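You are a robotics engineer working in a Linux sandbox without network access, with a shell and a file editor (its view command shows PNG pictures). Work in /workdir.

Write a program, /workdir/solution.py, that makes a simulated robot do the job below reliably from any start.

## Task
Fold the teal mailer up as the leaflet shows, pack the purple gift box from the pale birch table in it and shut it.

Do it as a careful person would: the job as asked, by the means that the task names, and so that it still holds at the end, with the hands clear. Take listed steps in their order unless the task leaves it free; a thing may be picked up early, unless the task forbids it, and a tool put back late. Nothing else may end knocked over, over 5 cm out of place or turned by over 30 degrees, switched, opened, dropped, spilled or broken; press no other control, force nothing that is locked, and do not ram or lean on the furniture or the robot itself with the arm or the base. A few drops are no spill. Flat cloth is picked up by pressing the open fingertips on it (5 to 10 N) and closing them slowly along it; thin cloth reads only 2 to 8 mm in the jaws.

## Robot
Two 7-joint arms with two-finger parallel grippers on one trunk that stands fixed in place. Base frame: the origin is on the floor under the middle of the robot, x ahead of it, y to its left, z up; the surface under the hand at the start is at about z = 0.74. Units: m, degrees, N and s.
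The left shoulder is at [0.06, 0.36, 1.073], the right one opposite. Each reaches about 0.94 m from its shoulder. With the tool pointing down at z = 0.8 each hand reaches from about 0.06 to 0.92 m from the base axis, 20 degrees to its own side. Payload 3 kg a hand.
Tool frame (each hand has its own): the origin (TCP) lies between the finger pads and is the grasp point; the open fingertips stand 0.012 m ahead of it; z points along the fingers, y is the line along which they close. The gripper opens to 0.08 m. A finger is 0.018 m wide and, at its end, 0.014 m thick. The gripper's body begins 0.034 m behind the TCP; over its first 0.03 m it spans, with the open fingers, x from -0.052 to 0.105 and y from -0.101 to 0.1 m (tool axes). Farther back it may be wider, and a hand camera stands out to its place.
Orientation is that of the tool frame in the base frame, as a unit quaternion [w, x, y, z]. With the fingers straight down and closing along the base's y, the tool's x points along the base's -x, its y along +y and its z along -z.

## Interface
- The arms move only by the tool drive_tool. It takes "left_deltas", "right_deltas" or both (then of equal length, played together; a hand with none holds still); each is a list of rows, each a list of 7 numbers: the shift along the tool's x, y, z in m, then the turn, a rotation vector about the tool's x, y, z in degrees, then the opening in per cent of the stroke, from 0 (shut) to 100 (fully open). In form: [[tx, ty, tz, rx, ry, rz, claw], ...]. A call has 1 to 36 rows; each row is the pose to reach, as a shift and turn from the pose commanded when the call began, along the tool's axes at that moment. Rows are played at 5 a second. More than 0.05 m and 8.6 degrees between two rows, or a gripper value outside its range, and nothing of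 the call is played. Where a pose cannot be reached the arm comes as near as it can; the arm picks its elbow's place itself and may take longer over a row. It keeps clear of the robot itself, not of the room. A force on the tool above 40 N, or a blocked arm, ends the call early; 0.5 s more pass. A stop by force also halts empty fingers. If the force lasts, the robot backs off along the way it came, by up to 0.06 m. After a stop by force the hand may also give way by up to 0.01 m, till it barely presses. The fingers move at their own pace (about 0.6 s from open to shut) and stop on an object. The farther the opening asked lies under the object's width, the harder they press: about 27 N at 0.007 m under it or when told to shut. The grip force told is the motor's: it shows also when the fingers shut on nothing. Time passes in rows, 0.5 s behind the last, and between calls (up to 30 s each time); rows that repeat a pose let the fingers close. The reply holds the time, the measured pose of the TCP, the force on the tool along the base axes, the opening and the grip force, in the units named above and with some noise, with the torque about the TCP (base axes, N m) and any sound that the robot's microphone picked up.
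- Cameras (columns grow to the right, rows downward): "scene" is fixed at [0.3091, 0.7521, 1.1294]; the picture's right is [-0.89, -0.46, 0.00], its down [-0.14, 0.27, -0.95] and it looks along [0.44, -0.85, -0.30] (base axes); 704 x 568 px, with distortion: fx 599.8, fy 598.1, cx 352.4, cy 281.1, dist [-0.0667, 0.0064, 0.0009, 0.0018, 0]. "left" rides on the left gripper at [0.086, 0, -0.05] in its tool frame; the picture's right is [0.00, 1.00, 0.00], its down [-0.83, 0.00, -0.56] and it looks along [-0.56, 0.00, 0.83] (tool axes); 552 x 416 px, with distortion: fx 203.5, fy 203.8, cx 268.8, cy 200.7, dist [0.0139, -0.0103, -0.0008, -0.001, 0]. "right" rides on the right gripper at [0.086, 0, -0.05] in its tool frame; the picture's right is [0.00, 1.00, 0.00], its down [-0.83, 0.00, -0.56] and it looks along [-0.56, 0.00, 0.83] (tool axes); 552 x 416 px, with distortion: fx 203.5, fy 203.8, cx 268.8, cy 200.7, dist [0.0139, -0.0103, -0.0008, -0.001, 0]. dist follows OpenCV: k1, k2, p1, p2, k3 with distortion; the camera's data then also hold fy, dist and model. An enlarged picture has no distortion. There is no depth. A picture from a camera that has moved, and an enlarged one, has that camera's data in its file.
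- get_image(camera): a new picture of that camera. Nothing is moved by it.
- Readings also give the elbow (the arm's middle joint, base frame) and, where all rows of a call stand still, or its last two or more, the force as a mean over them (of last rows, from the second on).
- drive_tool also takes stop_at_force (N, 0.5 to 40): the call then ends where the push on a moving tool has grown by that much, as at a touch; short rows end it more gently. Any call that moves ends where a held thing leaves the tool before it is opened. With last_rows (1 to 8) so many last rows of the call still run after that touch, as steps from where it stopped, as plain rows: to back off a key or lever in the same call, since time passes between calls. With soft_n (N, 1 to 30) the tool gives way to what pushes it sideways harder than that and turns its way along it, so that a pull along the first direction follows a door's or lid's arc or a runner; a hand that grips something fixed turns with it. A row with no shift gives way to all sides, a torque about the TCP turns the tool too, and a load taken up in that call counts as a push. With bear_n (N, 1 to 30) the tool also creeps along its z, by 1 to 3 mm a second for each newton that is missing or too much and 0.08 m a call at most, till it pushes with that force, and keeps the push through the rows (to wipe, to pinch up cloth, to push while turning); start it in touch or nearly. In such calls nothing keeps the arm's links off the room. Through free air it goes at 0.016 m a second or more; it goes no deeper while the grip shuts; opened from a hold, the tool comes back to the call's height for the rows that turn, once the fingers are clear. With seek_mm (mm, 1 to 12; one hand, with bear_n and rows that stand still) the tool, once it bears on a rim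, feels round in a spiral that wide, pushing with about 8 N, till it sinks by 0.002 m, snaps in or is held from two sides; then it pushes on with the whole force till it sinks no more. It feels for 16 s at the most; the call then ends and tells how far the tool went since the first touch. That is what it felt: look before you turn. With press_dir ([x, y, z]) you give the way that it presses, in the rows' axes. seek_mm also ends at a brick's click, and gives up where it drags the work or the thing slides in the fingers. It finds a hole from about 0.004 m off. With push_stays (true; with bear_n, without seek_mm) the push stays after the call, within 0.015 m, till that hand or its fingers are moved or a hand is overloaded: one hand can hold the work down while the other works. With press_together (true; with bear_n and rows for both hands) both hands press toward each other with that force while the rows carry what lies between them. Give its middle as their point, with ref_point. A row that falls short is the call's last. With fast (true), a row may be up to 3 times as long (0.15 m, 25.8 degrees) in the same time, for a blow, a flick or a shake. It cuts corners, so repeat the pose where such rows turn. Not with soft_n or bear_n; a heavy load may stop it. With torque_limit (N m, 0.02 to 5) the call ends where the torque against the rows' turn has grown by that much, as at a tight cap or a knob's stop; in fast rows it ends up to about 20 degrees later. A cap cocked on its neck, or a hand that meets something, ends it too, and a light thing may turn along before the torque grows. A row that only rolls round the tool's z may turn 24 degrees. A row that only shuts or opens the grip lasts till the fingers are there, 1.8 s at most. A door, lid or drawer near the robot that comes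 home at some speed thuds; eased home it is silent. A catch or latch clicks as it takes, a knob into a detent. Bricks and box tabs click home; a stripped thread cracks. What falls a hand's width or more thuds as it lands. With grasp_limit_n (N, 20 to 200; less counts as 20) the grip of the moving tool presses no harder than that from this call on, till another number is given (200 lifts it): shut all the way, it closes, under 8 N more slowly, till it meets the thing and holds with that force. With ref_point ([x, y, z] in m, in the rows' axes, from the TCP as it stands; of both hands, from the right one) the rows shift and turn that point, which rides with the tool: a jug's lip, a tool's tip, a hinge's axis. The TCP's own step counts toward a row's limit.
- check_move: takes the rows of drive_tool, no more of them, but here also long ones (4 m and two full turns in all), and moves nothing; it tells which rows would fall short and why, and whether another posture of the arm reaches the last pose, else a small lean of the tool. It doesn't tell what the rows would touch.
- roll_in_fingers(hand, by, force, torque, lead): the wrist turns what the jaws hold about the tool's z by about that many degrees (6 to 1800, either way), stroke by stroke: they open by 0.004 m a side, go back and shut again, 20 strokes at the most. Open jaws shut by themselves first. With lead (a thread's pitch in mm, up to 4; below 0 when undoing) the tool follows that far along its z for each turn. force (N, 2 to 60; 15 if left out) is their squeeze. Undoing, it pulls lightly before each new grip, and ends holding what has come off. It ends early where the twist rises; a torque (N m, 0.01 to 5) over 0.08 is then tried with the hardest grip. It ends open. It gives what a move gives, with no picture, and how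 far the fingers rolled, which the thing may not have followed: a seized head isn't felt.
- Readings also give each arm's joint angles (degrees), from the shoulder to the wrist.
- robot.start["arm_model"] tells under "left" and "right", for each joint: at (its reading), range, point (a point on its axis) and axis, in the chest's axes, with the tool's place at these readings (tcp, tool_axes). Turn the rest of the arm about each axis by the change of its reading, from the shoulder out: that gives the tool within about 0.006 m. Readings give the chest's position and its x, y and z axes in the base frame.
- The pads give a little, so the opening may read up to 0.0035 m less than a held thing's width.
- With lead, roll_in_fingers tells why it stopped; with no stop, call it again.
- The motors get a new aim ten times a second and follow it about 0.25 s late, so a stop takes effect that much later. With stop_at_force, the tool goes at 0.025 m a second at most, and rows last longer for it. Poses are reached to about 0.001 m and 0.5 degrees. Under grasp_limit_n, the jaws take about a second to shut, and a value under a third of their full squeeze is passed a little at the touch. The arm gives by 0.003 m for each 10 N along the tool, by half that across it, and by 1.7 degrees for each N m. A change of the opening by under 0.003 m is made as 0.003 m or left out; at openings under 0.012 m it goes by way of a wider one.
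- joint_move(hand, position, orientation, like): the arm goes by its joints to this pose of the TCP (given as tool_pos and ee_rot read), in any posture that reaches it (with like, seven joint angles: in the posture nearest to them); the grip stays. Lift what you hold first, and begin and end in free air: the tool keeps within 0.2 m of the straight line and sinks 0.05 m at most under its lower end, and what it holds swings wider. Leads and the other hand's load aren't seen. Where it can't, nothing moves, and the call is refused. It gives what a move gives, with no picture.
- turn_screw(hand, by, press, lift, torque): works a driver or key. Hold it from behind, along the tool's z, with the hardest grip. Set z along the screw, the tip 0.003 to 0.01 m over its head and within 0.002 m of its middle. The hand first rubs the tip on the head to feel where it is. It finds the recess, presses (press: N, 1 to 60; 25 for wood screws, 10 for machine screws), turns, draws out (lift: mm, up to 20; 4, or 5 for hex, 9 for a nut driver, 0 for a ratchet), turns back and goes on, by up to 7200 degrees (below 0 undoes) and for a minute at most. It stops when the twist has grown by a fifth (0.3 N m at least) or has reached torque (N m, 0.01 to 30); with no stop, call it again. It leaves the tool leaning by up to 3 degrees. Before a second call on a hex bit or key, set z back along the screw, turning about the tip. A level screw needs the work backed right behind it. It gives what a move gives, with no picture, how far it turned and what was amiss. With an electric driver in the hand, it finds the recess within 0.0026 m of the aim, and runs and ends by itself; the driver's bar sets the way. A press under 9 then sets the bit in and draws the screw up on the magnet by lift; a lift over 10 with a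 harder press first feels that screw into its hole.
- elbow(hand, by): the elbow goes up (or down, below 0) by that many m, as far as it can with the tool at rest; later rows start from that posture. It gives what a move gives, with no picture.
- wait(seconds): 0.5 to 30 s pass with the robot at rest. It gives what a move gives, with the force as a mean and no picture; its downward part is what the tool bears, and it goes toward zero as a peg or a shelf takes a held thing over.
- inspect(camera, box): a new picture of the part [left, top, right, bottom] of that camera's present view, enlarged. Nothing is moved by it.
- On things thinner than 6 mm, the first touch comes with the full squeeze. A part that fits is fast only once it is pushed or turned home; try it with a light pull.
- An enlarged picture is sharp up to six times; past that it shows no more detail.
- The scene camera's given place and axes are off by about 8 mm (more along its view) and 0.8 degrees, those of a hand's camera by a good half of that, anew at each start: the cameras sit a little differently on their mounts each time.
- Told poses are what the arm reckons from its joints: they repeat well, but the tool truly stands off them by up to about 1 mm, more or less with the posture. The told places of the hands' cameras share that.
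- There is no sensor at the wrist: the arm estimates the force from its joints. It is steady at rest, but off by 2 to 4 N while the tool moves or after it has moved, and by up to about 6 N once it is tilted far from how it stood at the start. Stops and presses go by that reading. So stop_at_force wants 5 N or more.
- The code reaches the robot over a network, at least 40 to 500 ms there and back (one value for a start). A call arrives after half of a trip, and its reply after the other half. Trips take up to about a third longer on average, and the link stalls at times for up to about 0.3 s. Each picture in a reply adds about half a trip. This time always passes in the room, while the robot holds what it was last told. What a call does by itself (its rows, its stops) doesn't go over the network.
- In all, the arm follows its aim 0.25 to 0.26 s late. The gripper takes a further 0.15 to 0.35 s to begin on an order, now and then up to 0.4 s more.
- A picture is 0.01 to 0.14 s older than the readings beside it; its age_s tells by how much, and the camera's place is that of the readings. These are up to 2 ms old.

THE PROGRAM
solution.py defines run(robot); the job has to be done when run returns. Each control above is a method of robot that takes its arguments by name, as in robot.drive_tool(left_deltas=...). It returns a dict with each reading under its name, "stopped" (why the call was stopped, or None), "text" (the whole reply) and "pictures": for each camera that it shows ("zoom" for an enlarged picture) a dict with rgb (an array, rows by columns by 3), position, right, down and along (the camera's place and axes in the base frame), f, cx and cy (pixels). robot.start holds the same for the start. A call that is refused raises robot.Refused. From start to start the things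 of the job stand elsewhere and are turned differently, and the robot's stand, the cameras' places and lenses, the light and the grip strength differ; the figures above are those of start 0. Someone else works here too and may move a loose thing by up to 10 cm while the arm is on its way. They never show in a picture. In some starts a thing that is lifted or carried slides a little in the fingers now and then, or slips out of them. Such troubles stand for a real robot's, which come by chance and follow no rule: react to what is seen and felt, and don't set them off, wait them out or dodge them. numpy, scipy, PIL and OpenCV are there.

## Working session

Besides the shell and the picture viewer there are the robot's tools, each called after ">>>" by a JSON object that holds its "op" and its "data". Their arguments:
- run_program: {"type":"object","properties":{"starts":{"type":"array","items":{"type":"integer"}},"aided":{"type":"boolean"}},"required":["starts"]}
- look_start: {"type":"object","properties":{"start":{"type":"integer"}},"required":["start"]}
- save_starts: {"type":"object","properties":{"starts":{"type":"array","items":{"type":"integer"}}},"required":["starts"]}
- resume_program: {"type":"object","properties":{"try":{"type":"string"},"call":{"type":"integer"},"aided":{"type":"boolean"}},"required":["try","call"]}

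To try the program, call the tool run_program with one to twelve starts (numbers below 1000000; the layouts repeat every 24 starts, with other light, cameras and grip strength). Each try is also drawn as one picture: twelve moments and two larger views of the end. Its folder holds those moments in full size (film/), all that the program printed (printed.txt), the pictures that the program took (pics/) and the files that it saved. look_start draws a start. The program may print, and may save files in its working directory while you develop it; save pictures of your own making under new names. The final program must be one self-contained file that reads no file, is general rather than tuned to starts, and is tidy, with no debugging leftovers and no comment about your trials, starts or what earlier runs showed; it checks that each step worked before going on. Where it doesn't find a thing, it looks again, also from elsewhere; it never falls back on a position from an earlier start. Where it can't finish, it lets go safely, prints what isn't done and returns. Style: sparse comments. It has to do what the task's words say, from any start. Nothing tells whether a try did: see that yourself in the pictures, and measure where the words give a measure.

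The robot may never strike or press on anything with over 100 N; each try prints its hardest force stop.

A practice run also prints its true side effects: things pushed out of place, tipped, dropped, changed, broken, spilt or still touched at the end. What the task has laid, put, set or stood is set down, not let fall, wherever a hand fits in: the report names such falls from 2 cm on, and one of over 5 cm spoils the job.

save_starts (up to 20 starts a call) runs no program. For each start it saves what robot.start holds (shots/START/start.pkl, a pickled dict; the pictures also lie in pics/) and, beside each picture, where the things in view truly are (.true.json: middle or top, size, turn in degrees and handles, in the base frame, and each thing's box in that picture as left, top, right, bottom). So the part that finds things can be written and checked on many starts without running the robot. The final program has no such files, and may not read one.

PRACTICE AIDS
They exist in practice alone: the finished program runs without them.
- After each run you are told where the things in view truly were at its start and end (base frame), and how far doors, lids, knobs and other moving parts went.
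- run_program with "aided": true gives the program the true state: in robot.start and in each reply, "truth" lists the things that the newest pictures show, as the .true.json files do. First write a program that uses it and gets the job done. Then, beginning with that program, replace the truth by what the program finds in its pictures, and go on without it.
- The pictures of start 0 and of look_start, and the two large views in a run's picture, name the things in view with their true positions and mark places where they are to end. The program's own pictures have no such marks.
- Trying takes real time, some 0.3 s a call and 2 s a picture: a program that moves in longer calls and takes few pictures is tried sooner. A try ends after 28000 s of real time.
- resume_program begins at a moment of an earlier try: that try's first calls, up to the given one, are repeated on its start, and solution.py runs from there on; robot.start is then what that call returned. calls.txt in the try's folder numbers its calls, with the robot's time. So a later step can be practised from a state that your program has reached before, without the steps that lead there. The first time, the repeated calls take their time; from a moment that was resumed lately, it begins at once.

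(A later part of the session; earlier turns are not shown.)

```bash
cd /workdir && sed -n 1,420p src/c_job.py
```

```text
# Hand poses, in the mailer's frame.
def on_card(x, y, tool, opening=0.0):
    return touching(vec(x, y, CARD), tool, OUTER_TIP, opening)


def on_side_wall(side, x, y, z, tool, opening=0.0):
    return touching(vec(side * x, y, z), tool, Z * TIP, opening)


def behind(hinge, out, angle, radius, tool, part=INNER_TIP):
    """A part of the hand against the underside of a flap that is raised by an angle."""
    return touching(hinge + swing(out, Z, angle) * radius + swing(out, Z, angle - 90) * CARD / 2, tool, part)


def lifting(hinge, out, angle, length, lean):
    """The finger's flank lifts a flap by its edge, until the fingertip can take over."""
    tool = leaning(out, lean)
    if angle + lean > 90:
        return behind(hinge, out, angle, length - 0.008, tool)
    return touching(hinge + swing(out, Z, angle) * length + tool[:, 2] * 0.008, tool, INNER_TIP)


def behind_ear(side, end, wall, angle, height, gap=0.0):
    out, back = X * side, Y * end
    inward = swing(back, Z, wall + 90)
    point = (out * 0.0835 + back * BASE_Y + Z * CARD / 2 + swing(back, Z, wall) * height
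             + swing(out, inward, angle) * 0.036 + swing(out, inward, angle - 90) * (CARD / 2 + gap))
    heading = np.clip(angle - 25, -10, 85 if end > 0 else 65)
    tool = leaning(swing(out, -back, heading), 22)
    return touching(point, tool, INNER_TIP + Y * FINGER * np.sign(tool[:, 1] @ swing(out, -back, heading + 90)))


def astride(side, x, z, lean, opening):
    return vec(side * x, -0.005, z), axes(swing(X * side, Z, 270 - lean), -Y), opening


def rolling(side, wall, roll, lean, radius=0.036, opening=0.03):
    """The inner finger of an open hand on the side flap, whose end is rolled over the outer wall."""
    flap = wall + roll
    steps = ((wall, WALL), (wall + roll / 2, 0.0047), (flap, radius), (flap - 90, CARD / 2), (270 - lean, -TIP),
             (-lean, opening / 2 + (FINGER if flap + lean <= 180 else 0)))
    x, _, z = vec(BASE_X, 0, CARD / 2) + sum(swing(X, Z, angle) * length for angle, length in steps)
    return astride(side, x, z, lean, opening)


def rolling_up(side, wall):
    """From a flap that is raised but still straight to an upright wall with its end rolled over."""
    return ([rolling(side, angle, 0, 30) for angle in np.linspace(wall, 90, 12)]
            + [rolling(side, 90, roll, np.interp(roll, [0, 70], [30, 15])) for roll in np.linspace(0, 74, 11)]
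            + [rolling(side, 90, roll, np.interp(roll, [76, 130], [15, 0]), np.interp(roll, [76, 115], [0.0225, 0.026]))
               for roll in np.linspace(76, 116, 8)])


def righting(side):
    """The same for a flap that has sprung back half rolled: the outer finger pushes its corner."""
    def at(wall, lean, opening):
        x, _, z = X * (BASE_X + CARD / 2) + swing(X, Z, wall) * WALL - swing(X, Z, -lean) * opening / 2
        return astride(side, x, z + 0.003, lean, opening)

    return ([at(wall, 28, 0.08) for wall in np.linspace(35, 90, 10)] + [at(90, 28, opening) for opening in np.linspace(0.08, 0.031, 9)]
            + [at(90, lean, 0.031) for lean in np.linspace(28, 4, 7)])


def closing_wall(side):
    """The jaws close on the double wall while the inner finger slides down it."""
    poses = []
    for t in np.linspace(0, 1, 14):
        roll, lean, radius = 122 + 52 * t, 2 - 12 * t, 0.028 + 0.008 * t
        poses.append(rolling(side, 90, roll, lean, radius, min(0.03, 0.0065 + radius * sin(roll) - 0.018 * sin(lean))))
    return poses


def bearing(side, z, opening):
    """Astride the double wall and tipped, so that the palm meets its top before the fingers meet the base."""
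    return vec(side * 0.0833, 0, z), turn(X * 22) @ axes(-Z, -Y), opening


def lid_way(angle):
    """The direction of a lid that is tipped from upright towards the front."""
    return swing(Z, -Y, angle)


def behind_lid(point, lean, opening):
    """The tip of the rear finger's pad at a point."""
    return touching(point + lid_way(lean + 90) * opening / 2, axes(-lid_way(lean), X), Z * TIP, opening)


class LidFlap:
    """A wing or the tuck flap, folded between the jaws: the rear finger pushes it over onto the lid."""

    def __init__(self, hand, hinge, out, inward, length, tool):
        self.hand, self.hinge, self.out, self.inward, self.length, self.tool = hand, hinge, out, inward, length, tool

    def jaws(self, along, pad, opening=0.034):
        return touching(self.hinge + self.out * along + self.inward * (pad - opening / 2), self.tool, OUTER_TIP, opening)

    def bending(self, most):
        poses = []
        for angle in np.linspace(95, most, 10):
            radius = self.length - np.interp(angle, [90, 150], [0.011, 0.008])
            pad = radius * sin(angle) + CARD / 2
            poses.append(self.jaws(radius * cos(angle), pad, pad + np.interp(angle, [100, 140], [0.0095, 0.002])))
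        return poses

    def flattened(self):
        return self.jaws(0.006 - self.length, CARD, 0)

    def leaving(self, along):
        return [self.jaws(along, 0.037, 0.04), self.jaws(along + 0.02, 0.046, 0.048), self.jaws(0.035, 0.046, 0.048)]


def wing_flap(side, lid):
    out, up = X * side, lid_way(lid)
    return LidFlap(HANDS[side], LID_HINGE + out * LID_X + up * 0.047, out, lid_way(lid + 90), WING, axes(-swing(up, out, 66), -out))


def tuck_flap():
    return LidFlap("right", LID_HINGE + Z * LID_LENGTH - X * 0.015, Z, -Y, TUCK, axes(-swing(Z, X, 15), X))


OVERVIEWS = [(0.52, 0.26), (0.6, 0.34), (0.44, 0.2)]
FROM_FRONT = vec(-0.02, 0.02, 0.28), leaning(-X, 20), 0.08
FROM_SIDE = vec(0.04, 0.16, 0.135), leaning(Y, 25), 0.08
RESTING = {"front": 84, "back": 77}
BLANK_MIDDLE = vec(0, 0.05, 0)
DRAG_SPOTS = [vec(side * x, y, CARD) for side in HANDS for x, y in (
    (0.155, 0), (0.11, 0), (0.105, 0.072), (0.105, -0.072), (0.045, -0.07), (0.08, 0.155), (0.035, 0.205), (0.04, 0.1), (0.02, 0.03))]
DRAG_TOOLS = {hand: [turn(-Y * lean) @ leaning(-Y * side, 8.5) for lean in (0, 15)] for side, hand in HANDS.items()}


class Job:
    def __init__(self, robot):
        self.robot, self.arms = robot, Arms(robot)
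        self.start_views = {hand: View(robot.start["pictures"][hand], hand, self.arms.aim[hand]) for hand in HANDS.values()}
        self.state = dict.fromkeys(CREASES, 0.0)
        self.gift = self.room = self.station = self.parking = None

    @property
    def box(self):
        return frame_of(self.state)

    @property
    def lid(self):
        return self.state["back"] + self.state["lid"] - 90

    @property
    def viewpoints(self):
        return {hand: self.station.pose((vec(0.04, -side * 0.25, 0.3), leaning(swing(-X, -Y * side, 60), 20), 0.08))
                for side, hand in HANDS.items()}

    # Looking

    def view(self, hand, points=None):
        """A picture from a hand's camera, enlarged on some points if there are any."""
        pose, start = self.arms.measured(hand), self.start_views[hand]
        if points is None:
            return View(self.robot.get_image(camera=hand)["pictures"][hand], hand, pose)
        pixels = start.project(start.tcp + (points - pose[0]) @ pose[1] @ start.tool.T, self.state)
        size = start.size * min(1, ((np.ptp(pixels, axis=0) + 36) / start.size).max())
        corner = np.clip((pixels.min(0) + pixels.max(0) - size) / 2, 0, start.size - size)
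        box = [int(value) for value in (*corner, *(corner + size))]
        return View(self.robot.inspect(camera=hand, box=box)["pictures"]["zoom"], hand, pose)

    def views(self, points=None):
        return [self.view(hand, points) for hand in HANDS.values()]

    def overview(self, ahead, aside):
        """Pictures of the whole table, taken with the fingers straight down."""
        self.arms.retire({hand: (vec(ahead, 0.04 - side * aside, TABLE + 0.29), axes(-Z, -X), 0.0) for side, hand in HANDS.items()})
        return self.views()

    def find(self, views, faces, colour, area, state):
        """Search the table for a thing by its colour and outline; None if it is not there."""
        plan, tracker = Plan(views, state), Tracker(faces, colour, views)
        middle = corners_of(faces({**state, "x": 0, "y": 0, "yaw": 0})).mean(0)
        guesses = [{**state, **dict(zip(PLACE, (*(patch.mean(0) - turn(Z * yaw) @ middle)[:2], yaw)))}
                   for patch in plan.patches(plan.share(lambda rgb: colour(rgb) > 0) > 0.4, area)[:2] for yaw in range(0, 360, 10)]
        if not guesses:
            return None
        found = [tracker.search(guess, {"x": 0.01, "y": 0.01, "yaw": 5}) for guess in sorted(guesses, key=tracker.overlap)[-3:]]
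        return tracker.refine(max(found, key=tracker.overlap), {"x": 0.02, "y": 0.02, "yaw": 10})

    def survey(self):
        """Find the blank, the gift and the table's edge, and choose where to work."""
        views = []
        for place in OVERVIEWS:
            views += self.overview(*place)
            plan, blank = Plan(views, self.state), self.find(views, mailer_faces, tealness, 0.015, self.state)
            self.gift = self.find(views, gift_faces, purpleness, 0.0015, {})
            edge = blank and plan.near_edge(frame_of(blank).point(BLANK_MIDDLE)[0])
            if edge and self.gift:
                break
        else:
            raise Unfinished("the mailer, the gift box or the table's edge was not found")
        self.state, self.room = blank, plan.room(edge)
        self.station = max((edge.child(0, y, 0) for y in np.arange(0, 0.17, 0.01)),
                           key=lambda frame: min(self.room(frame.point(vec(0.1, 0.05, 0))), 0.21))
        self.parking = max((self.station.child(0.075, y, -90) for y in np.arange(-0.38, -0.3, 0.01)),
                           key=lambda frame: min(self.room(frame.origin), 0.08))

    def calibrate(self):
        """Learn how the cameras sit on the hands from several views of the flat blank, then measure the edge again."""
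        outline, views, wide = corners_of(mailer_faces(self.state)), [], []
        for side, hand in HANDS.items():
            for yaw in (115, 60, 0):
                towards = swing(-X, -Y * side, yaw)
                self.arms.go(hand, (self.box.point(BLANK_MIDDLE) + towards * 0.08 - Y * side * 0.08 + Z * 0.25, axes(-Z, towards), 0.08))
                views.append(self.view(hand, outline))
            wide.append(self.view(hand))
            self.arms.retire(self.viewpoints)
        mounts = {key: spread for keys in MOUNT.values() for key, spread in zip(keys, [0.005] * 3 + [0.7] * 3)}
        tracker = Tracker(mailer_faces, tealness, views + self.views(outline))
        self.state = tracker.refine(self.state, {"x": 0.01, "y": 0.01, "yaw": 2, **mounts})
        edge = Plan(wide, self.state).near_edge(self.station.origin[0] + 0.03)
        if edge:
            self.station = edge.child(0, edge.local(self.station.origin)[1], 0)

    def look(self, expected, vantage):
        """Measure the mailer again after a step that should have changed it as expected, but may have done so only in part."""
        try:
            self.arms.retire(self.viewpoints)
        except Setback:
            self.back_off()
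            self.arms.retire(self.viewpoints)
        guesses = [{**self.state, **{key: value + (self.state[key] - value) * t for key, value in expected.items()}} for t in (0, 0.45, 1)]
        for place in (None, *OVERVIEWS[:2]):
            if place:
                views = self.overview(*place)
                guesses = [self.find(views, mailer_faces, tealness, 0.008, guess) or guess for guess in guesses]
                self.arms.retire(self.viewpoints)
            outline = corners_of([face for guess in guesses for face in mailer_faces(guess)])
            views = self.views(outline)
            if vantage:
                self.arms.go("left", self.station.pose(vantage))
                views.append(self.view("left", outline))
                self.arms.retire(self.viewpoints)
            state, cover = fit_mailer(views, guesses, expected)
            if cover > 0.85:
                self.state = state
                return
        raise Unfinished("the mailer was lost from sight")

    def look_for_gift(self, views):
        self.gift = self.find(views, gift_faces, purpleness, 0.0015, {**self.state, "lift": 0.0})

    # Common moves

    def play(self, hand, poses, **options):
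        self.arms.go(hand, *map(self.box.pose, poses), **options)

    def reach(self, hand, pose):
        self.arms.go(hand, *self.arms.over_to(hand, self.box.pose(pose)))

    def hold(self, hand, pose, depth):
        self.reach(hand, shifted(pose, Z * 0.005))
        self.play(hand, [shifted(pose, -Z * depth)], step=0.002)
        if self.arms.force(hand)[2] < 3:
            raise Setback("the holding hand met nothing")

    def hold_wall(self, side, depth=0.007):
        self.hold(HANDS[side], on_side_wall(side, 0.088, -0.015, 0.0462, leaning(vec(side, -0.3, 0), 38)), depth)

    def draw_back(self, hand):
        pose = self.arms.aim[hand]
        self.arms.go(hand, shifted(pose, pose[1][:, 2] * -0.05), step=0.01)

    def holds_gift(self):
        return self.arms.gripping("right") and abs(self.arms.opening("right") - GIFT[1]) < 0.006

    def back_off(self):
        """Put down what is held, let go and draw both hands back along their fingers."""
        if self.holds_gift():
            with suppress(Setback):
                self.arms.go("right", shifted(self.arms.aim["right"], Z * (TABLE + 0.017 - self.arms.aim["right"][0][2])),
                             step=0.005, stop_at_force=10)
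        for hand in reversed(HANDS.values()):
            with suppress(Setback):
                if self.arms.aim[hand][0][2] < TRAVEL_Z - 0.02:
                    if self.arms.opening(hand) > 0.001:
                        self.arms.grip(hand, min(0.08, self.arms.opening(hand) + 0.012), grasp_limit_n=200)
                    self.draw_back(hand)

    def achieve(self, what, step, expected, done, tries=3, vantage=None):
        """Repeat a step until the pictures show that it worked."""
        for attempt in range(tries):
            try:
                foreseen = step(attempt)
            except Setback as setback:
                print(f"Setback while trying to {what}: {setback}")
                self.back_off()
                foreseen = None
            self.look(foreseen or expected, vantage)
            if done():
                return
        raise Unfinished(f"could not {what}")

    def fold(self, what, step, angles, vantage=None):
        """A folding step: each crease has its usual angle and, if it is to be checked, the least that will do."""
        self.achieve(what, step, {crease: angle[0] for crease, angle in angles.items()},
                     lambda: all(self.state[crease] > angle[-1] for crease, angle in angles.items() if len(angle) > 1), vantage=vantage)

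    # Moving things about

    def stroke(self, contacts, middle, shift, spin, depth=0.003):
        """Drag what lies under the fingertips; each hand's contact is a point and the tool's axes."""
        def at(hand, t, height):
            point, tool = contacts[hand]
            return standing(middle + shift * t + turn(Z * spin * t) @ (point - middle) + Z * height, tool)

        self.arms.move({hand: self.arms.over_to(hand, at(hand, 0, 0.004)) for hand in contacts})
        self.arms.move({hand: [at(hand, 0, -depth)] for hand in contacts}, step=0.002)
        count = int((norm(shift) + 0.003 * abs(spin)) / 0.008) + 1
        self.arms.move({hand: [at(hand, t, -depth) for t in np.arange(1, count + 1) / count] for hand in contacts})

    def drag_tracks(self, hand, middle, shift, spin):
        """The points on the blank that a hand can follow over the table, as their start, middle and end, each with a tool."""
        for spot in DRAG_SPOTS:
            track = np.array([middle + shift * t + turn(Z * spin * t) @ (self.box.point(spot) - middle) for t in (0, 0.5, 1)])
            tools = [tool for tool in DRAG_TOOLS[hand] if all(within_reach(hand, standing(point, tool)) for point in track)]
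            if tools and self.station.local(track)[:, 0].min() > 0.02:
                yield track, tools[0]

    def drag_contacts(self, middle, shift, spin):
        """Where the hands press for a stroke: far apart, or with one hand alone if there is no turn to make."""
        tracks = {hand: list(self.drag_tracks(hand, middle, shift, spin)) for hand in HANDS.values()}
        pairs = [{"left": (left[0], left_tool), "right": (right[0], right_tool)} for left, left_tool in tracks["left"]
                 for right, right_tool in tracks["right"] if (left - right)[:, 1].min() > 0.17]
        if pairs or spin:
            return max(pairs, key=lambda p: norm(p["left"][0] - p["right"][0]) - norm(p["left"][0] + p["right"][0] - 2 * middle), default=None)
        spot, hand, tool = min(((track[0], hand, tool) for hand in tracks for track, tool in tracks[hand]),
                               key=lambda one: norm(one[0] - middle - shift * 0.4), default=[None] * 3)
        return hand and {hand: (spot, tool)}

    def drag_blank(self, goal):
        """One stroke towards the goal; large turns are made well on the table. Returns the place that it should lead to."""
        middle, spin = self.box.point(BLANK_MIDDLE), wrap(goal.yaw - self.box.yaw)
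        shift = goal.point(BLANK_MIDDLE) - middle
        if abs(spin) > 20:
            shift += goal.axes[:, 0] * 0.07
            spin *= norm(shift) < 0.05
        shift, spin = shift * min(1.12, 0.1 / norm(shift)), np.clip(spin * 1.2, -42, 42)
        for shift, spin in ((shift, spin), (shift * 0.6, spin * 0.6), (shift * 0.35, spin * 0.35), (shift, 0), (shift * 0.5, 0)):
            contacts = self.drag_contacts(middle, shift, spin)
            if contacts:
                self.stroke(contacts, middle, shift, spin)
                yaw = self.box.yaw + 0.83 * spin
                return dict(zip(PLACE, (*(middle + 0.88 * shift - turn(Z * yaw) @ BLANK_MIDDLE)[:2], yaw)))
        raise Unfinished("the blank is out of reach")

    def is_at(self, goal, tolerance=0.005):
        return abs(wrap(goal.yaw - self.box.yaw)) < 2.5 and norm(goal.local(self.box.origin) * vec(1, 0.4, 0)) < tolerance

    def place_blank(self, tolerance):
        """Bring the blank to the edge, so that a finger can get under the overhanging ends of its flaps."""
        goal = self.station.child(0.025, 0, 0)
        if not self.is_at(goal, tolerance):
            self.achieve("bring the blank to the table's edge", lambda _: self.drag_blank(goal), {}, lambda: self.is_at(goal, tolerance), 20)

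    def carry(self, depth, yaw):
        """Move the mailer by its front wall."""
        goal = self.station.child(depth, 0, yaw)
        grip = vec(0.03, -0.052, 0.027), axes(-Z, -X), 0.036

        def step(_):
            self.reach("left", grip)
            self.arms.grip("left", 0)
            lifted = shifted(grip, Z * 0.002, 0)
            self.arms.go("left", self.box.pose(lifted), goal.pose(lifted), goal.pose(shifted(grip, 0, 0)), step=0.015, twist=6, carrying=True)
            self.arms.grip("left", grip[2])

        if not self.is_at(goal):
            place = (*goal.origin[:2], self.box.yaw + wrap(goal.yaw - self.box.yaw))
            self.achieve("move the mailer", step, dict(zip(PLACE, place)), lambda: self.is_at(goal))

    def gift_grasp(self, gift, height, opening):
        along = gift.axes[:, 0] * np.sign(gift.axes[:, 0] @ vec(-0.3, -1, 0))
        return gift.origin + Z * height, axes(-Z, along), opening

    def drag_gift(self, gift):
        """Draw a gift that lies too far off towards the right arm, by the near part of its top."""
        contacts = []
        for hand in reversed(HANDS.values()):
            near = (SHOULDERS[hand] - gift.origin) * (X + Y)
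            top = gift.point(np.clip(gift.local(gift.origin + near * 0.03), 0.012 - GIFT / 2, GIFT / 2 - 0.012) * (X + Y) + Z * GIFT[2])
            contacts += [(max(stretch(hand, standing(top, leaning(near, lean))), 0.69), hand, top, leaning(near, lean)) for lean in (20, 32)]
        _, hand, top, tool = min(contacts, key=lambda contact: contact[0])
        way = (SHOULDERS["right"] - gift.origin) * vec(1, 0.5, 0)
        self.stroke({hand: (top, tool)}, top, way / norm(way) * 0.07, 0, 0.002)

    def take_gift(self, height):
        """Grip the gift across its width; it is looked at again from just above, as it may have been moved.

        Returns how far from its middle it is held, where something else leaves no room for a finger.
        """
        hovering = False
        for attempt in range(8):
            if not self.gift:
                self.look_for_gift(self.overview(*OVERVIEWS[attempt % 3]))
                hovering = False
                continue
            gift = frame_of(self.gift)
            grasp = self.gift_grasp(gift, height, 0.07)
            if not within_reach("right", grasp):
                self.drag_gift(gift)
                self.gift = None
                continue
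            hover = shifted(grasp, Z * (0.065 - height))
            self.arms.go("right", *([hover] * 2 if hovering else self.arms.over_to("right", hover)))
            self.look_for_gift([self.view("right")])
            hovering = True
            if self.gift and norm(frame_of(self.gift).origin - gift.origin) < 0.008 and abs(wrap(self.gift["yaw"] - gift.yaw, 180)) < 8:
                break
        else:
            raise Unfinished("the gift box was not found")
        spots = [frame_of(self.gift).child(along, 0, 0) for along in (0, -0.01, 0.01, -0.02, 0.02)]
        spot = max(spots, key=lambda frame: min(0.025, *(self.room(frame.point(Y * side * 0.042)) for side in HANDS)))
        grasp, self.gift = self.gift_grasp(spot, height, 0.07), None
        self.arms.go("right", shifted(grasp, Z * 0.025), grasp, step=0.01, stop_at_force=10)
        self.arms.grip("right", 0, grasp_limit_n=20)
        if not self.holds_gift():
```

```bash
cd /workdir && sed -n 420,650p src/c_job.py; cat dev/tail.py; cat tmp/w.py; cat dev/t_all.py; cat dev/sub.py
```

```text
        if not self.holds_gift():
            raise Setback("the gift box is not in the fingers")
        return (spot.origin - spots[0].origin) @ grasp[1][:, 0]

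    def set_gift_down(self, pose, opening):
        try:
            self.arms.go("right", pose, step=0.005, stop_at_force=12, carrying=True)
        except Setback:
            if self.arms.aim["right"][0][2] > pose[0][2] + 0.012:
                raise
        self.arms.grip("right", opening, grasp_limit_n=200)

    def park_gift(self, _):
        goal = self.gift_grasp(self.parking, 0.017, 0)
        goal = shifted(goal, goal[1][:, 0] * self.take_gift(0.017))
        self.arms.go("right", shifted(self.arms.aim["right"], Z * 0.03), shifted(goal, Z * 0.03), step=0.02, carrying=True)
        self.set_gift_down(goal, 0.07)
        self.arms.go("right", shifted(goal, Z * 0.05, 0.078))
        self.look_for_gift([self.view("right")])

    def gift_parked(self):
        return bool(self.gift) and norm(frame_of(self.gift).origin - self.parking.origin) < 0.03

    # Folding

    def fold_front(self, attempt):
        hinge = vec(-0.055, -BASE_Y, CARD / 2)
        arc = [lifting(hinge, -Y, angle, WALL, np.interp(angle, [20, 60], [25, 10])) for angle in np.linspace(0, 143 + 6 * attempt, 25)]
        self.hold("left", on_card(0.03, 0.035, leaning(Y, 20), 0.05), 0.006)
        self.reach("right", shifted(arc[0], vec(0, -0.02, -0.004)))
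        self.play("right", [shifted(arc[0], vec(0, -0.002, -0.004))], step=0.003)
        self.play("right", arc)
        self.arms.pause(SET_TIME)
        self.play("right", arc[:10:-2])

    def fold_back(self, attempt):
        """Lift the lid by its far edge, then push the back wall over with the heel of the hand and the fingertips."""
        hinge, tool = vec(-0.06, BASE_Y, CARD / 2), leaning(Y, 45)
        lift = [lifting(hinge + X * 0.01, Y, angle, 0.181, 25) for angle in (*np.linspace(0, 15, 6), *np.linspace(20, 95, 16), *np.linspace(88, 30, 7))]
        heel = [behind(hinge, Y, angle, 0.108, tool, HEEL) for angle in np.linspace(35, 80, 12)]
        tips = [behind(hinge, Y, angle, 0.038, tool) for angle in np.linspace(82, 144 + 6 * attempt, 17)]
        self.hold("right", on_card(0.03, -0.02, leaning(-Y, 20), 0.05), 0.006)
        self.reach("left", shifted(lift[0], vec(0, 0.02, -0.004)))
        self.play("left", [shifted(lift[0], vec(0, 0.002, -0.004))], step=0.003)
        self.play("left", lift)
        self.play("left", [shifted(lift[-1], Y * 0.05), shifted(heel[0], Y * 0.09), shifted(heel[0], Y * 0.03)], step=0.02)
        self.play("left", heel + tips, step=0.012)
        self.arms.pause(SET_TIME)
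        clear = behind(hinge, Y, 68, 0.038, tool)
        self.play("left", tips[::-2] + [clear, shifted(clear, vec(0, 0.08, 0.02)), shifted(clear, vec(0, 0.2, 0.12))])
        self.play("right", [shifted(on_card(0.03, -0.02, leaning(-Y, 20), 0.05), vec(0, y, z)) for y, z in ((0, 0.03), (-0.02, 0.08), (-0.1, 0.15))])

    def fold_ears(self, side, attempt):
        hand, out, most = HANDS[side], X * side, 143 + 6 * attempt
        self.hold(HANDS[-side], on_card(-side * 0.15, 0, leaning(-out, 10), 0.05), 0.004)
        for end, name in ((-1, "front"), (1, "back")):
            wall = (self.state[name] + RESTING[name]) / 2 + 1
            start = behind_ear(side, end, wall, -8, 0.021, 0.004)
            above = shifted(start, out * 0.04 + Z * 0.07)
            if end < 0:
                self.reach(hand, above)
            self.play(hand, [above, shifted(start, out * 0.015 + Z * 0.02), start])
            self.play(hand, [behind_ear(side, end, wall, angle, np.interp(angle, [95, 155], [0.021, 0.0105])) for angle in np.linspace(-8, most, 27)])
            self.arms.pause(SET_TIME)
            back = [behind_ear(side, end, wall, angle, 0.013) for angle in np.linspace(most, 95, 6)]
            self.play(hand, back + [shifted(back[-1], out * 0.012 + Z * 0.035), shifted(back[-1], out * 0.04 + Z * 0.08)], step=0.02)

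    def raise_side(self, side, _):
        hand, out, tool = HANDS[side], X * side, leaning(vec(side, -0.15, 0), 40)
        arc = [behind(vec(side * BASE_X, -0.043, CARD / 2), out, angle, np.interp(angle, [0, 90], [0.082, 0.087]), tool)
               for angle in (*np.linspace(-11, 96, 25), *np.linspace(90, 30, 9))]
        self.hold(HANDS[-side], (vec(-side * 0.04, -0.002, CARD + TIP), axes(-Z, -Y), 0.0176), 0.004)
        self.reach(hand, shifted(arc[0], out * 0.03))
        self.play(hand, arc + [shifted(arc[-1], out * 0.04)])

    def roll_side(self, side, _):
        """Roll the side flap over the ears and press its tab home."""
        hand, other = HANDS[side], HANDS[-side]
        if self.state[other + " outer"] > UPRIGHT:
            self.hold_wall(-side, 0.0045)
        else:
            # Dragging the other two ears together pulls the front and back walls upright.
            tool = leaning(-X * side, 35)
            self.reach(other, on_side_wall(-side, 0.0865, 0, 0.056, tool, 0.08))
            self.play(other, [on_side_wall(-side, 0.0865, 0, 0.046, tool, 0.08)], step=0.002)
            self.play(other, [on_side_wall(-side, 0.0865, 0, 0.045 - 0.007 * t, tool, 0.077 - 0.023 * t) for t in np.linspace(0, 1, 8)])
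        half_rolled = self.state[hand + " top"] + self.state[hand + " inner"] > 75
        way = righting(side) if half_rolled else rolling_up(side, min(33, self.state[hand + " outer"] - 10))
        self.reach(hand, shifted(way[0], X * side * 0.025))
        self.play(hand, way)
        self.press_tab(side)

    def press_tab(self, side):
        """Squeeze the double wall till its tab stands over the slot, and bear on its top till it clicks."""
        hand, clicks = HANDS[side], self.arms.clicks
        stages = [stage for squeeze, low in ((0.0065, 0.015), (0, 0.014), (0.007, 0.013), (0, 0.013))
                  for stage in ((0.026, squeeze), (low, squeeze), (0.024, 0.01), (low, 0.01), (0.026, 0.013))]
        with suppress(Setback):
            self.play(hand, closing_wall(side) + [bearing(side, 0.026, 0.013)], twist=4)
        for z, opening in stages:
            if self.arms.clicks == clicks:
                with suppress(Setback):
                    self.play(hand, [bearing(side, z, opening)] * 4, step=0.003)
        clear = bearing(side, 0.032, 0.03)
        self.play(hand, [clear] * 5)
        if self.arms.clicks == clicks:
            # A wall that is not fast falls open at a light pull, which the pictures will show.
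            self.play(hand, [shifted(clear, X * side * 0.022), shifted(clear, vec(side * 0.03, 0, 0.03), 0.07)], step=0.004)

    def bend_wings(self, _):
        """Give both wings a first bend, so that they fold the right way when they are squeezed."""
        up, inward = lid_way(self.lid), lid_way(self.lid + 90)

        def pinch(side, angle, opening, radius=0.028):
            way = swing(X * side, inward, angle)
            return self.box.pose((LID_HINGE + X * side * LID_X + up * 0.062 + way * radius, axes(-swing(up, way, 75), -way), opening))

        def both(steps, **options):
            self.arms.move({hand: [pinch(side, *step) for step in steps] for side, hand in HANDS.items()}, **options)

        self.arms.move({hand: self.arms.over_to(hand, pinch(side, 0, 0.04, 0.07)) for side, hand in HANDS.items()})
        both([(0, 0.04)] * 2 + [(0, 0)] * 5, step=0.015)
        both([(angle, 0) for angle in (*np.linspace(0, 52, 10), *np.linspace(45, 25, 4))] + [(25, 0.02)] * 4 + [(25, 0.02, 0.07), (0, 0.04, 0.07)], step=0.015)

    def squeeze_wing(self, side):
        flap = wing_flap(side, self.lid)
        self.hold_wall(-side)
        self.reach(flap.hand, flap.jaws(0.06, 0.003))
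        self.play(flap.hand, [flap.jaws(0.04, 0.003)])
        self.play(flap.hand, [flap.jaws(*place) for place in ((0.029, 0.004), (0.021, 0.015), (0.012, 0.0215), (0.001, 0.0245))], step=0.0035)
        self.play(flap.hand, flap.bending(150) + [flap.flattened()] * 6)
        return flap

    def fold_right_wing(self, _):
        flap = self.squeeze_wing(1)
        self.play("right", flap.leaving(-0.029), step=0.005)

    def fold_left_wing_and_tuck(self, _):
        """The left hand keeps its wing squeezed onto the lid and so holds the lid upright for the tuck flap.

        That flap is left some spring, with which it will press on the front wall and keep the lid shut.
        """
        self.squeeze_wing(-1)
        self.arms.retire({"right": self.viewpoints["right"]})
        self.play("left", [wing_flap(-1, lid).flattened() for lid in np.linspace(self.lid, 0, 9)])
        tuck = tuck_flap()
        self.reach("right", tuck.jaws(0.058, -0.0245))
        self.play("right", [tuck.jaws(0.028, -0.0245)])
        self.play("right", [tuck.jaws(*place) for place in ((0.028, -0.0175), (0.028, 0.004), (0.0195, 0.02), (0.008, 0.0275), (0, 0.0265))], step=0.004)
        self.play("right", tuck.bending(122))
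        self.arms.pause(SET_TIME / 2)
        self.play("right", tuck.leaving(-0.016), step=0.005)
        self.play("left", wing_flap(-1, 0).leaving(-0.029), step=0.005)

    def pack(self, _):
        """The gift comes in from the front, just over the wall, and the gripper's body pushes the lid back."""
        def at(y, height):
            return vec(off_middle, y, 0.0245 + height), axes(-Z, X), 0.0

        self.hold_wall(-1)
        off_middle = self.take_gift(0.0245)
        self.arms.go("right", shifted(self.arms.aim["right"], Z * 0.03), self.box.pose(shifted(at(-0.1, 0.03), X * 0.16)), step=0.02, carrying=True)
        self.play("right", [at(-0.1, 0.04), at(-0.09, 0.053)], step=0.02, carrying=True)
        self.play("right", [at(0, 0.053)], step=0.008, carrying=True)
        self.set_gift_down(self.box.pose(at(0, CARD)), 0.0545)
        self.play("right", [shifted(at(y, height), 0, 0.0545) for y, height in ((0, 0.042), (-0.04, 0.054), (-0.09, 0.062))], step=0.008)

    def gift_packed(self):
        self.look_for_gift(self.views())
        return bool(self.gift) and (np.abs(self.box.local(frame_of(self.gift).origin))[:2] < (0.03, 0.025)).all()

    def close(self, _):
        """The rear finger swings the lid over while the front finger guides the tuck flap in behind the front wall."""
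        hinge = LID_HINGE + X * 0.02

        def on_lid(angle, radius=0.07):
            overhang = (LID_LENGTH - radius) * np.tan(np.radians(max(-angle, 0)))
            return hinge + lid_way(angle) * radius + lid_way(angle - 90) * (CARD / 2 + overhang)

        def guiding(angle, tuck, radius):
            span = hinge + lid_way(angle) * LID_LENGTH + lid_way(angle + tuck) * radius + lid_way(angle + tuck - 90) * CARD / 2 - on_lid(angle)
            return behind_lid(on_lid(angle), np.degrees(np.arctan2(-span[2], -span[1])), norm(span))

        self.hold_wall(-1)
        self.reach("right", behind_lid(on_lid(self.lid, 0.088) + Y * 0.015, 0, 0.075))
        self.play("right", [behind_lid(on_lid(angle, np.interp(angle, [10, 45], [0.088, 0.07])), np.interp(angle, [30, 60], [0, -14]), 0.075)
                            for angle in np.linspace(self.lid, 60, 26)])
        way = [guiding(60, 35, 0.026)] * 4 + [guiding(np.interp(tuck, [60, 110], [60, 62]), tuck, 0.026) for tuck in np.linspace(35, 110, 19)]
        self.play("right", way + [guiding(62 + 11 * t, 108, 0.026 - 0.007 * t) for t in np.linspace(0, 1, 8)])
        self.play("right", [behind_lid(on_lid(73 + 7 * t), 22 - 22 * t, 0.03 + 0.03 * t) for t in np.linspace(0, 1, 8)])
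        self.draw_back("left")
        self.play("right", [behind_lid(on_lid(angle), 0, 0.06) for angle in np.linspace(81, 94, 12)])
        self.arms.pause(SET_TIME)

    def run(self):
        self.survey()
        if not self.gift_parked():
            self.achieve("put the gift box aside", self.park_gift, {}, self.gift_parked, 4)
        self.place_blank(0.012)
        self.calibrate()
        self.place_blank(0.004)
        self.fold("raise the front wall", self.fold_front, {"front": (RESTING["front"], 70)})
        self.fold("raise the back wall", self.fold_back, {"back": (RESTING["back"], 66), "lid": (-23,)})
        self.carry(0.06, -90)
        for side, hand in HANDS.items():
            self.fold(f"fold the {hand} ears", partial(self.fold_ears, side), {f"{hand} front ear": (84, 62), f"{hand} back ear": (84, 62)})
        for side, hand in reversed(HANDS.items()):
            self.carry(0.03, -90 - 7 * side)
            self.fold(f"raise the {hand} side", partial(self.raise_side, side), {hand + " outer": (42, 28)})
            locked = ["front", "back", *(f"{hand} {part}" for part in ("top", "inner", "front ear", "back ear"))]
            self.fold(f"lock the {hand} side", partial(self.roll_side, side), {hand + " outer": (89, UPRIGHT), **dict.fromkeys(locked, (89,))}, FROM_FRONT)
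        self.carry(max(0.045, 0.58 - self.station.origin[0]), -90)
        self.fold("bend the wings", self.bend_wings, {"left wing": (23, 10), "right wing": (23, 10)}, FROM_FRONT)
        self.fold("fold the right wing", self.fold_right_wing, {"right wing": (94, 78)}, FROM_FRONT)
        self.fold("fold the left wing and the tuck flap", self.fold_left_wing_and_tuck,
                  {"left wing": (103, 78), "tuck": (72, 48), "lid": (-7,)}, FROM_FRONT)
        self.achieve("pack the gift box", self.pack, {"lid": -32, "tuck": 54}, self.gift_packed, 4)
        self.fold("shut the lid", self.close, {"lid": (90, 86), "tuck": (90,)}, FROM_SIDE)


def run(robot):
    job = Job(robot)
    try:
        job.run()
        print("Done: the mailer is folded, packed and shut.")
    except (Unfinished, Setback, robot.Refused) as problem:
        print(f"Not finished: {problem}.")
        job.back_off()


# ---- development harness ----
import pickle as _pk, builtins as _bi, traceback as _tb
np.set_printoptions(precision=4, suppress=True, linewidth=220)
_log = open("log.txt", "w")
def log(*a): _bi.print(*a, file=_log, flush=True)
class Logged:
    def __init__(s, robot):
        s.r, s.start, s.Refused, s.n, s.truth, s.t = robot, robot.start, robot.Refused, 0, {}, 0
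    def __getattr__(s, name):
        def call(**kw):
            r = getattr(s.r, name)(**kw); s.n += 1; s.t = r.get("time_s", s.t)
            for t in r.get("truth") or []:
                key = t["name"].replace("teal mailer ", "")
                if key == "gift box" and t["yaw"] in (3.0, 5.0): key = "other"
                if "pictures" in r and r["pictures"]: s.truth[key] = t
            if name in ("drive_tool", "joint_move", "wait"):
                hs = [h for h in HANDS.values() if name == "wait" or h + "_deltas" in kw or kw.get("hand") == h]
                extra = [l for l in r["text"].split("\n") if not l.startswith(("left_", "right_", "time_s", "chest", "left joints", "right joints", "stops so far"))]
                log(f"#{s.n} t={s.t} {name[:5]} n={len(kw.get(hs[0] + '_deltas', []))}", *[f"{h[0]} p={vec(*r[h + '_tool_pos'])} F={r[h + '_wrist_force']} w={r[h + '_width']} g={r[h + '_finger_force']} q={np.round(r[h + '_joint angles']).astype(int)}" for h in hs], " | ".join(extra)[:300])
            return r
        return call
NAMES = {"front": "front wall", "back": "back wall", "lid": "lid", "tuck": "tuck flap"}
for _h in HANDS.values():
    NAMES.update({f"{_h} {a}": f"{_h} {b}" for a, b in (("front ear",) * 2, ("back ear",) * 2, ("wing", "lid wing"), ("outer", "outer wall"), ("top", "wall top"), ("inner", "inner wall"))})
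def abbr(k): return "".join(w[0] for w in k.split()) if " " in k else k[:3]
class Dev(Job):
    count = 0
    def view(s, hand, points=None):
        v = Job.view(s, hand, points); s.__dict__.setdefault("seen", []).append(v); return v
    def true_state(s):
        T = s.robot.truth; d = {k: T[n]["now"] for k, n in NAMES.items() if n in T}
        if "teal mailer" in T: m = T["teal mailer"]; d.update(x=m["centre"][0], y=m["centre"][1], yaw=m["yaw"])
        return d
    def true_gift(s):
        g = s.robot.truth.get("gift box"); return g and dict(x=g["centre"][0], y=g["centre"][1], yaw=g["yaw"], lift=g["centre"][2] - 0.7505)
    def record(s, kind, prior, expected=None):
        s.count += 1
        views = [{**v.__dict__, "rgb": v.raw} for v in s.__dict__.pop("seen", [])]
        for v in views: v.pop("raw")
        if SAVE: _pk.dump(dict(kind=kind, step=s.__dict__.get("what"), prior=prior, expected=expected, got=dict(s.state), gift=s.gift, truth=s.true_state(), true_gift=s.true_gift(), views=views, station=s.station and (*s.station.origin[:2], s.station.yaw)), open(f"obs{s.count:02d}.pkl", "wb"))
    def compare(s, tag):
        T = s.true_state()
        if "x" not in T: return log("  ", tag, "est", {abbr(k): round(float(v), 3) for k, v in s.state.items() if "camera" not in k and abs(v) > 1e-4})
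        log(f"   {tag} obs{s.count:02d} {'/'.join('%.2f' % c for c in COVERS)} true=({T['x']},{T['y']},{T['yaw']}) err=({1000*(s.state['x']-T['x']):.1f},{1000*(s.state['y']-T['y']):.1f},{wrap(s.state['yaw']-T['yaw']):.1f})",
            *[f"{abbr(k)}={T[k]:.0f}/{s.state[k]:.0f}" for k in CREASES if k in T and max(abs(T[k]), abs(s.state[k])) > 2])
        if TRUTH:
            if abs(wrap(s.state["yaw"] - T["yaw"])) < 0.5: T.pop("yaw")
            s.state.update(T)
    def survey(s):
        s.robot.truth.clear(); Job.survey(s); s.record("survey", {}); s.compare("survey")
        o = s.robot.truth.get("other"); log("   station", s.station.origin, s.station.yaw, "true edge", o and o["centre"][0] - 0.21, "parking", s.parking.origin, "gift", s.gift, s.true_gift())
    def calibrate(s):
        p = dict(s.state); s.robot.truth.clear(); Job.calibrate(s); s.record("calibrate", p); s.compare("calibrate")
        log("   station", s.station.origin, s.station.yaw, "mount", vec(*[s.state[k] for h in MOUNT for k in MOUNT[h]]))
    def look(s, expected, vantage):
        p = dict(s.state); s.robot.truth.clear(); COVERS.clear()
        try: Job.look(s, expected, vantage)
        except Unfinished: s.record("look", p, expected); s.compare("LOST"); raise
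        if s.robot.truth and any(k in CREASES and k not in s.true_state() for k in [*expected, "lid"][:3]) and any(k in CREASES for k in expected):
            P = corners_of(mailer_faces(s.state))[22:40].mean(0); v = s.start_views["left"]; pose = s.arms.measured("left")
            u = np.clip(v.project(v.tcp + (P - pose[0]) @ pose[1] @ v.tool.T, {}), 30, 380)
            s.robot.inspect(camera="left", box=[int(u[0]) - 16, int(u[1]) - 12, int(u[0]) + 16, int(u[1]) + 12])
        if s.robot.truth and s.state["right outer"] > 70 and "back" not in s.true_state():
            v = s.start_views["left"]; pose = s.arms.measured("left")
            for P in (vec(0, 0.051, 0.025), vec(0, -0.051, 0.025)):
                u = np.clip(v.project(v.tcp + (s.box.point(P) - pose[0]) @ pose[1] @ v.tool.T, {}), 30, 380)
                s.robot.inspect(camera="left", box=[int(u[0]) - 12, int(u[1]) - 9, int(u[0]) + 12, int(u[1]) + 9])
        s.record("look", p, expected); s.compare("look")
    def look_for_gift(s, views):
        Job.look_for_gift(s, views); s.record("gift", dict(s.state)); T = s.true_gift()
        log(f"   gift obs{s.count:02d}", s.gift and vec(*[s.gift[k] for k in PLACE]), "true", T)
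        if TRUTH: s.gift = T
    def play(s, hand, poses, **o):
        c0 = s.arms.clicks; Job.play(s, hand, poses, **o); r = s.arms.clicks > c0
        if PROBE and s.what.startswith("lock") and hand in s.what and abs(poses[-1][1][1, 2]) > 0.3:
            s.robot.truth.clear(); s.robot.get_image(camera=hand); T = s.true_state()
            if hand + " inner" not in T or hand + " top" not in T: s.robot.get_image(camera="scene"); T = s.true_state()
            o, t, i = (T.get(f"{hand} {k}", np.nan) for k in ("outer", "top", "inner"))
            e = swing(X, Z, o) * 44.1 + swing(X, Z, o + t) * 4.7 + swing(X, Z, o + t + i) * 43.1 + Z
            log(f"   probe {hand[0]} z={poses[-1][0][2]} o={poses[-1][2]} {'CLICK' * r} F={s.arms.force(hand)} z={s.arms.measured(hand)[0][2]-TABLE:.4f} w={s.arms.opening(hand)} o/t/i={o}/{t}/{i} end=({e[0]:.1f},{e[2]:.1f}) fr={T.get('front')} ba={T.get('back')}")
    def achieve(s, what, *a, **k):
        s.what = what; log(f"== {what} (call {s.robot.n}, t={s.robot.t})", "STATE", {k: round(float(v), 5) for k, v in s.state.items() if abs(v) > 1e-6}, "STATION", [round(float(v), 5) for f in (s.station, s.parking) for v in (*f.origin[:2], f.yaw)])
        Job.achieve(s, what, *a, **k)
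_view_init = View.__init__
def _keep_raw(s, picture, hand, pose): _view_init(s, picture, hand, pose); s.raw = np.uint8(picture["rgb"]); s.opening = pose[2]
View.__init__ = _keep_raw
COVERS, _fit = [], fit_mailer
def fit_mailer(*a):
    r = _fit(*a); COVERS.append(r[1]); return r
def run(robot):
    if "left" not in robot.start.get("pictures", {}) or "right" not in robot.start["pictures"]:
        pics = {h: robot.get_image(camera=h)["pictures"][h] for h in HANDS.values()}
        robot.start.update(robot.wait(seconds=0.5)); robot.start["pictures"] = pics
    job = Dev(Logged(robot))
    try:
        main(job); print("Done", job.robot.n, job.robot.t)
    except (Unfinished, Setback, robot.Refused) as problem:
        print(f"Not finished: {problem}.", job.robot.n); job.back_off()
    except Exception:
        print(_tb.format_exc()[-900:])
def main(job): job.run()
TRUTH, SAVE, PROBE = False, True, True
exec(open('/workdir/dev/obs.py').read().split("if __name__")[0])
def ear_angle(tr, state, ear):
    lines = [cv2.GaussianBlur(cv2.morphologyEx(np.float32(score > 0), cv2.MORPH_BLACKHAT, np.ones((9, 9))), (0, 0), 1.5) for score in tr.scores]
    def brown(angle):
        c = mailer_faces({**state, ear: angle})[list(PANELS).index(ear)][0]
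        pts = np.vstack([np.linspace(c[0], c[1], 8)[3:], np.linspace(c[1], c[2], 10)])
        return np.nansum([sample(l, v.project(pts, state)[None]) for v, l in zip(tr.views, lines)]) / len(pts)
    A = np.arange(0, 121, 3); r = np.array([brown(a) for a in A]); b = r.argmax()
    return A[b], r[b], r[np.abs(A - A[b]) > 20].max()
for path in sorted(glob.glob('/workdir/runs/06[589]*/obs*.pkl') + glob.glob('/workdir/runs/073*/obs*.pkl')):
    o = pickle.load(open(path, 'rb'))
    if o['kind'] != 'look' or 'ears' not in o['step']: continue
    o = load(path); S = o['got']; tr = Tracker(mailer_faces, mailerness, o['views'])
    ears = [e for e in CREASES if 'ear' in e and ('left' in o['step'] or 'right' in e)]
    print(path.split('/')[-2][4:], end=' ')
    for e in ears:
        a, r, r2 = ear_angle(tr, S, e); print(f"{o['truth'].get(e, np.nan):.0f}/{a}({r:.2f},{r2:.2f})", end=' ')
    print(end='\n' if 'right' in o['step'] else '| ')
"""python3 dev/t_all.py 'glob' [step filter] [patch file]: refit saved looks and report errors"""
exec(open('/workdir/dev/obs.py').read().split("if __name__")[0])
import collections
pats = sys.argv[1].split(','); flt = sys.argv[2].split(',') if len(sys.argv) > 2 else ['']
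if len(sys.argv) > 3: exec(open(sys.argv[3]).read())
rows = collections.defaultdict(list); t0 = time.time(); n = 0
for pat in pats:
  for path in sorted(glob.glob(f'/workdir/runs/{pat}*/obs*.pkl')):
    o = pickle.load(open(path, 'rb'))
    if o['kind'] != 'look' or 'x' not in o['truth'] or not any(f in (o['step'] or '') for f in flt): continue
    o = load(path); P, E, T = o['prior'], o['expected'], o['truth']
    guesses = [{**P, **{k: v + (P[k] - v) * t for k, v in E.items()}} for t in (0, 0.45, 1)]
    s, c = fit_mailer(o['views'], guesses, E); n += 1
    e = Frame(T['x'], T['y'], T['yaw']).local(frame_of(s).origin) * 1000
    bad = {abbr(k): (round(T[k]), round(s[k])) for k in CREASES if k in T and abs(T[k] - s[k]) > 9 and 'ear' not in k}
    rows[o['step']].append((e[0], e[1], wrap(s['yaw'] - T['yaw']), c, bad, path.split('/')[-2][:12] + ':' + path[-6:-4]))
for k, r in rows.items():
    a = np.array([x[:4] for x in r])
    print(f'{k[:24]:24} n={len(r):2} mean={a[:, :3].mean(0).round(1)} max={np.abs(a[:, :3]).max(0).round(1)} cov={a[:, 3].min():.2f}', *[f'{x[5]}{x[4]}' for x in r if x[4] or max(abs(x[0]), abs(x[1])) > 3 and 'blank' not in k and 'aside' not in k])
print('per fit', round((time.time() - t0) / max(n, 1), 2))
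def sub(path, old, new):
    s=open(path).read(); assert s.count(old)==1,(path,old,s.count(old)); open(path,'w').write(s.replace(old,new))
def between(path, a, b, new):
    s=open(path).read(); i=s.index(a); j=s.index(b,i); open(path,'w').write(s[:i]+new+s[j:])
A,B,C,T='/workdir/src/a_motion.py','/workdir/src/b_vision.py','/workdir/src/c_job.py','/workdir/dev/tail.py'
```

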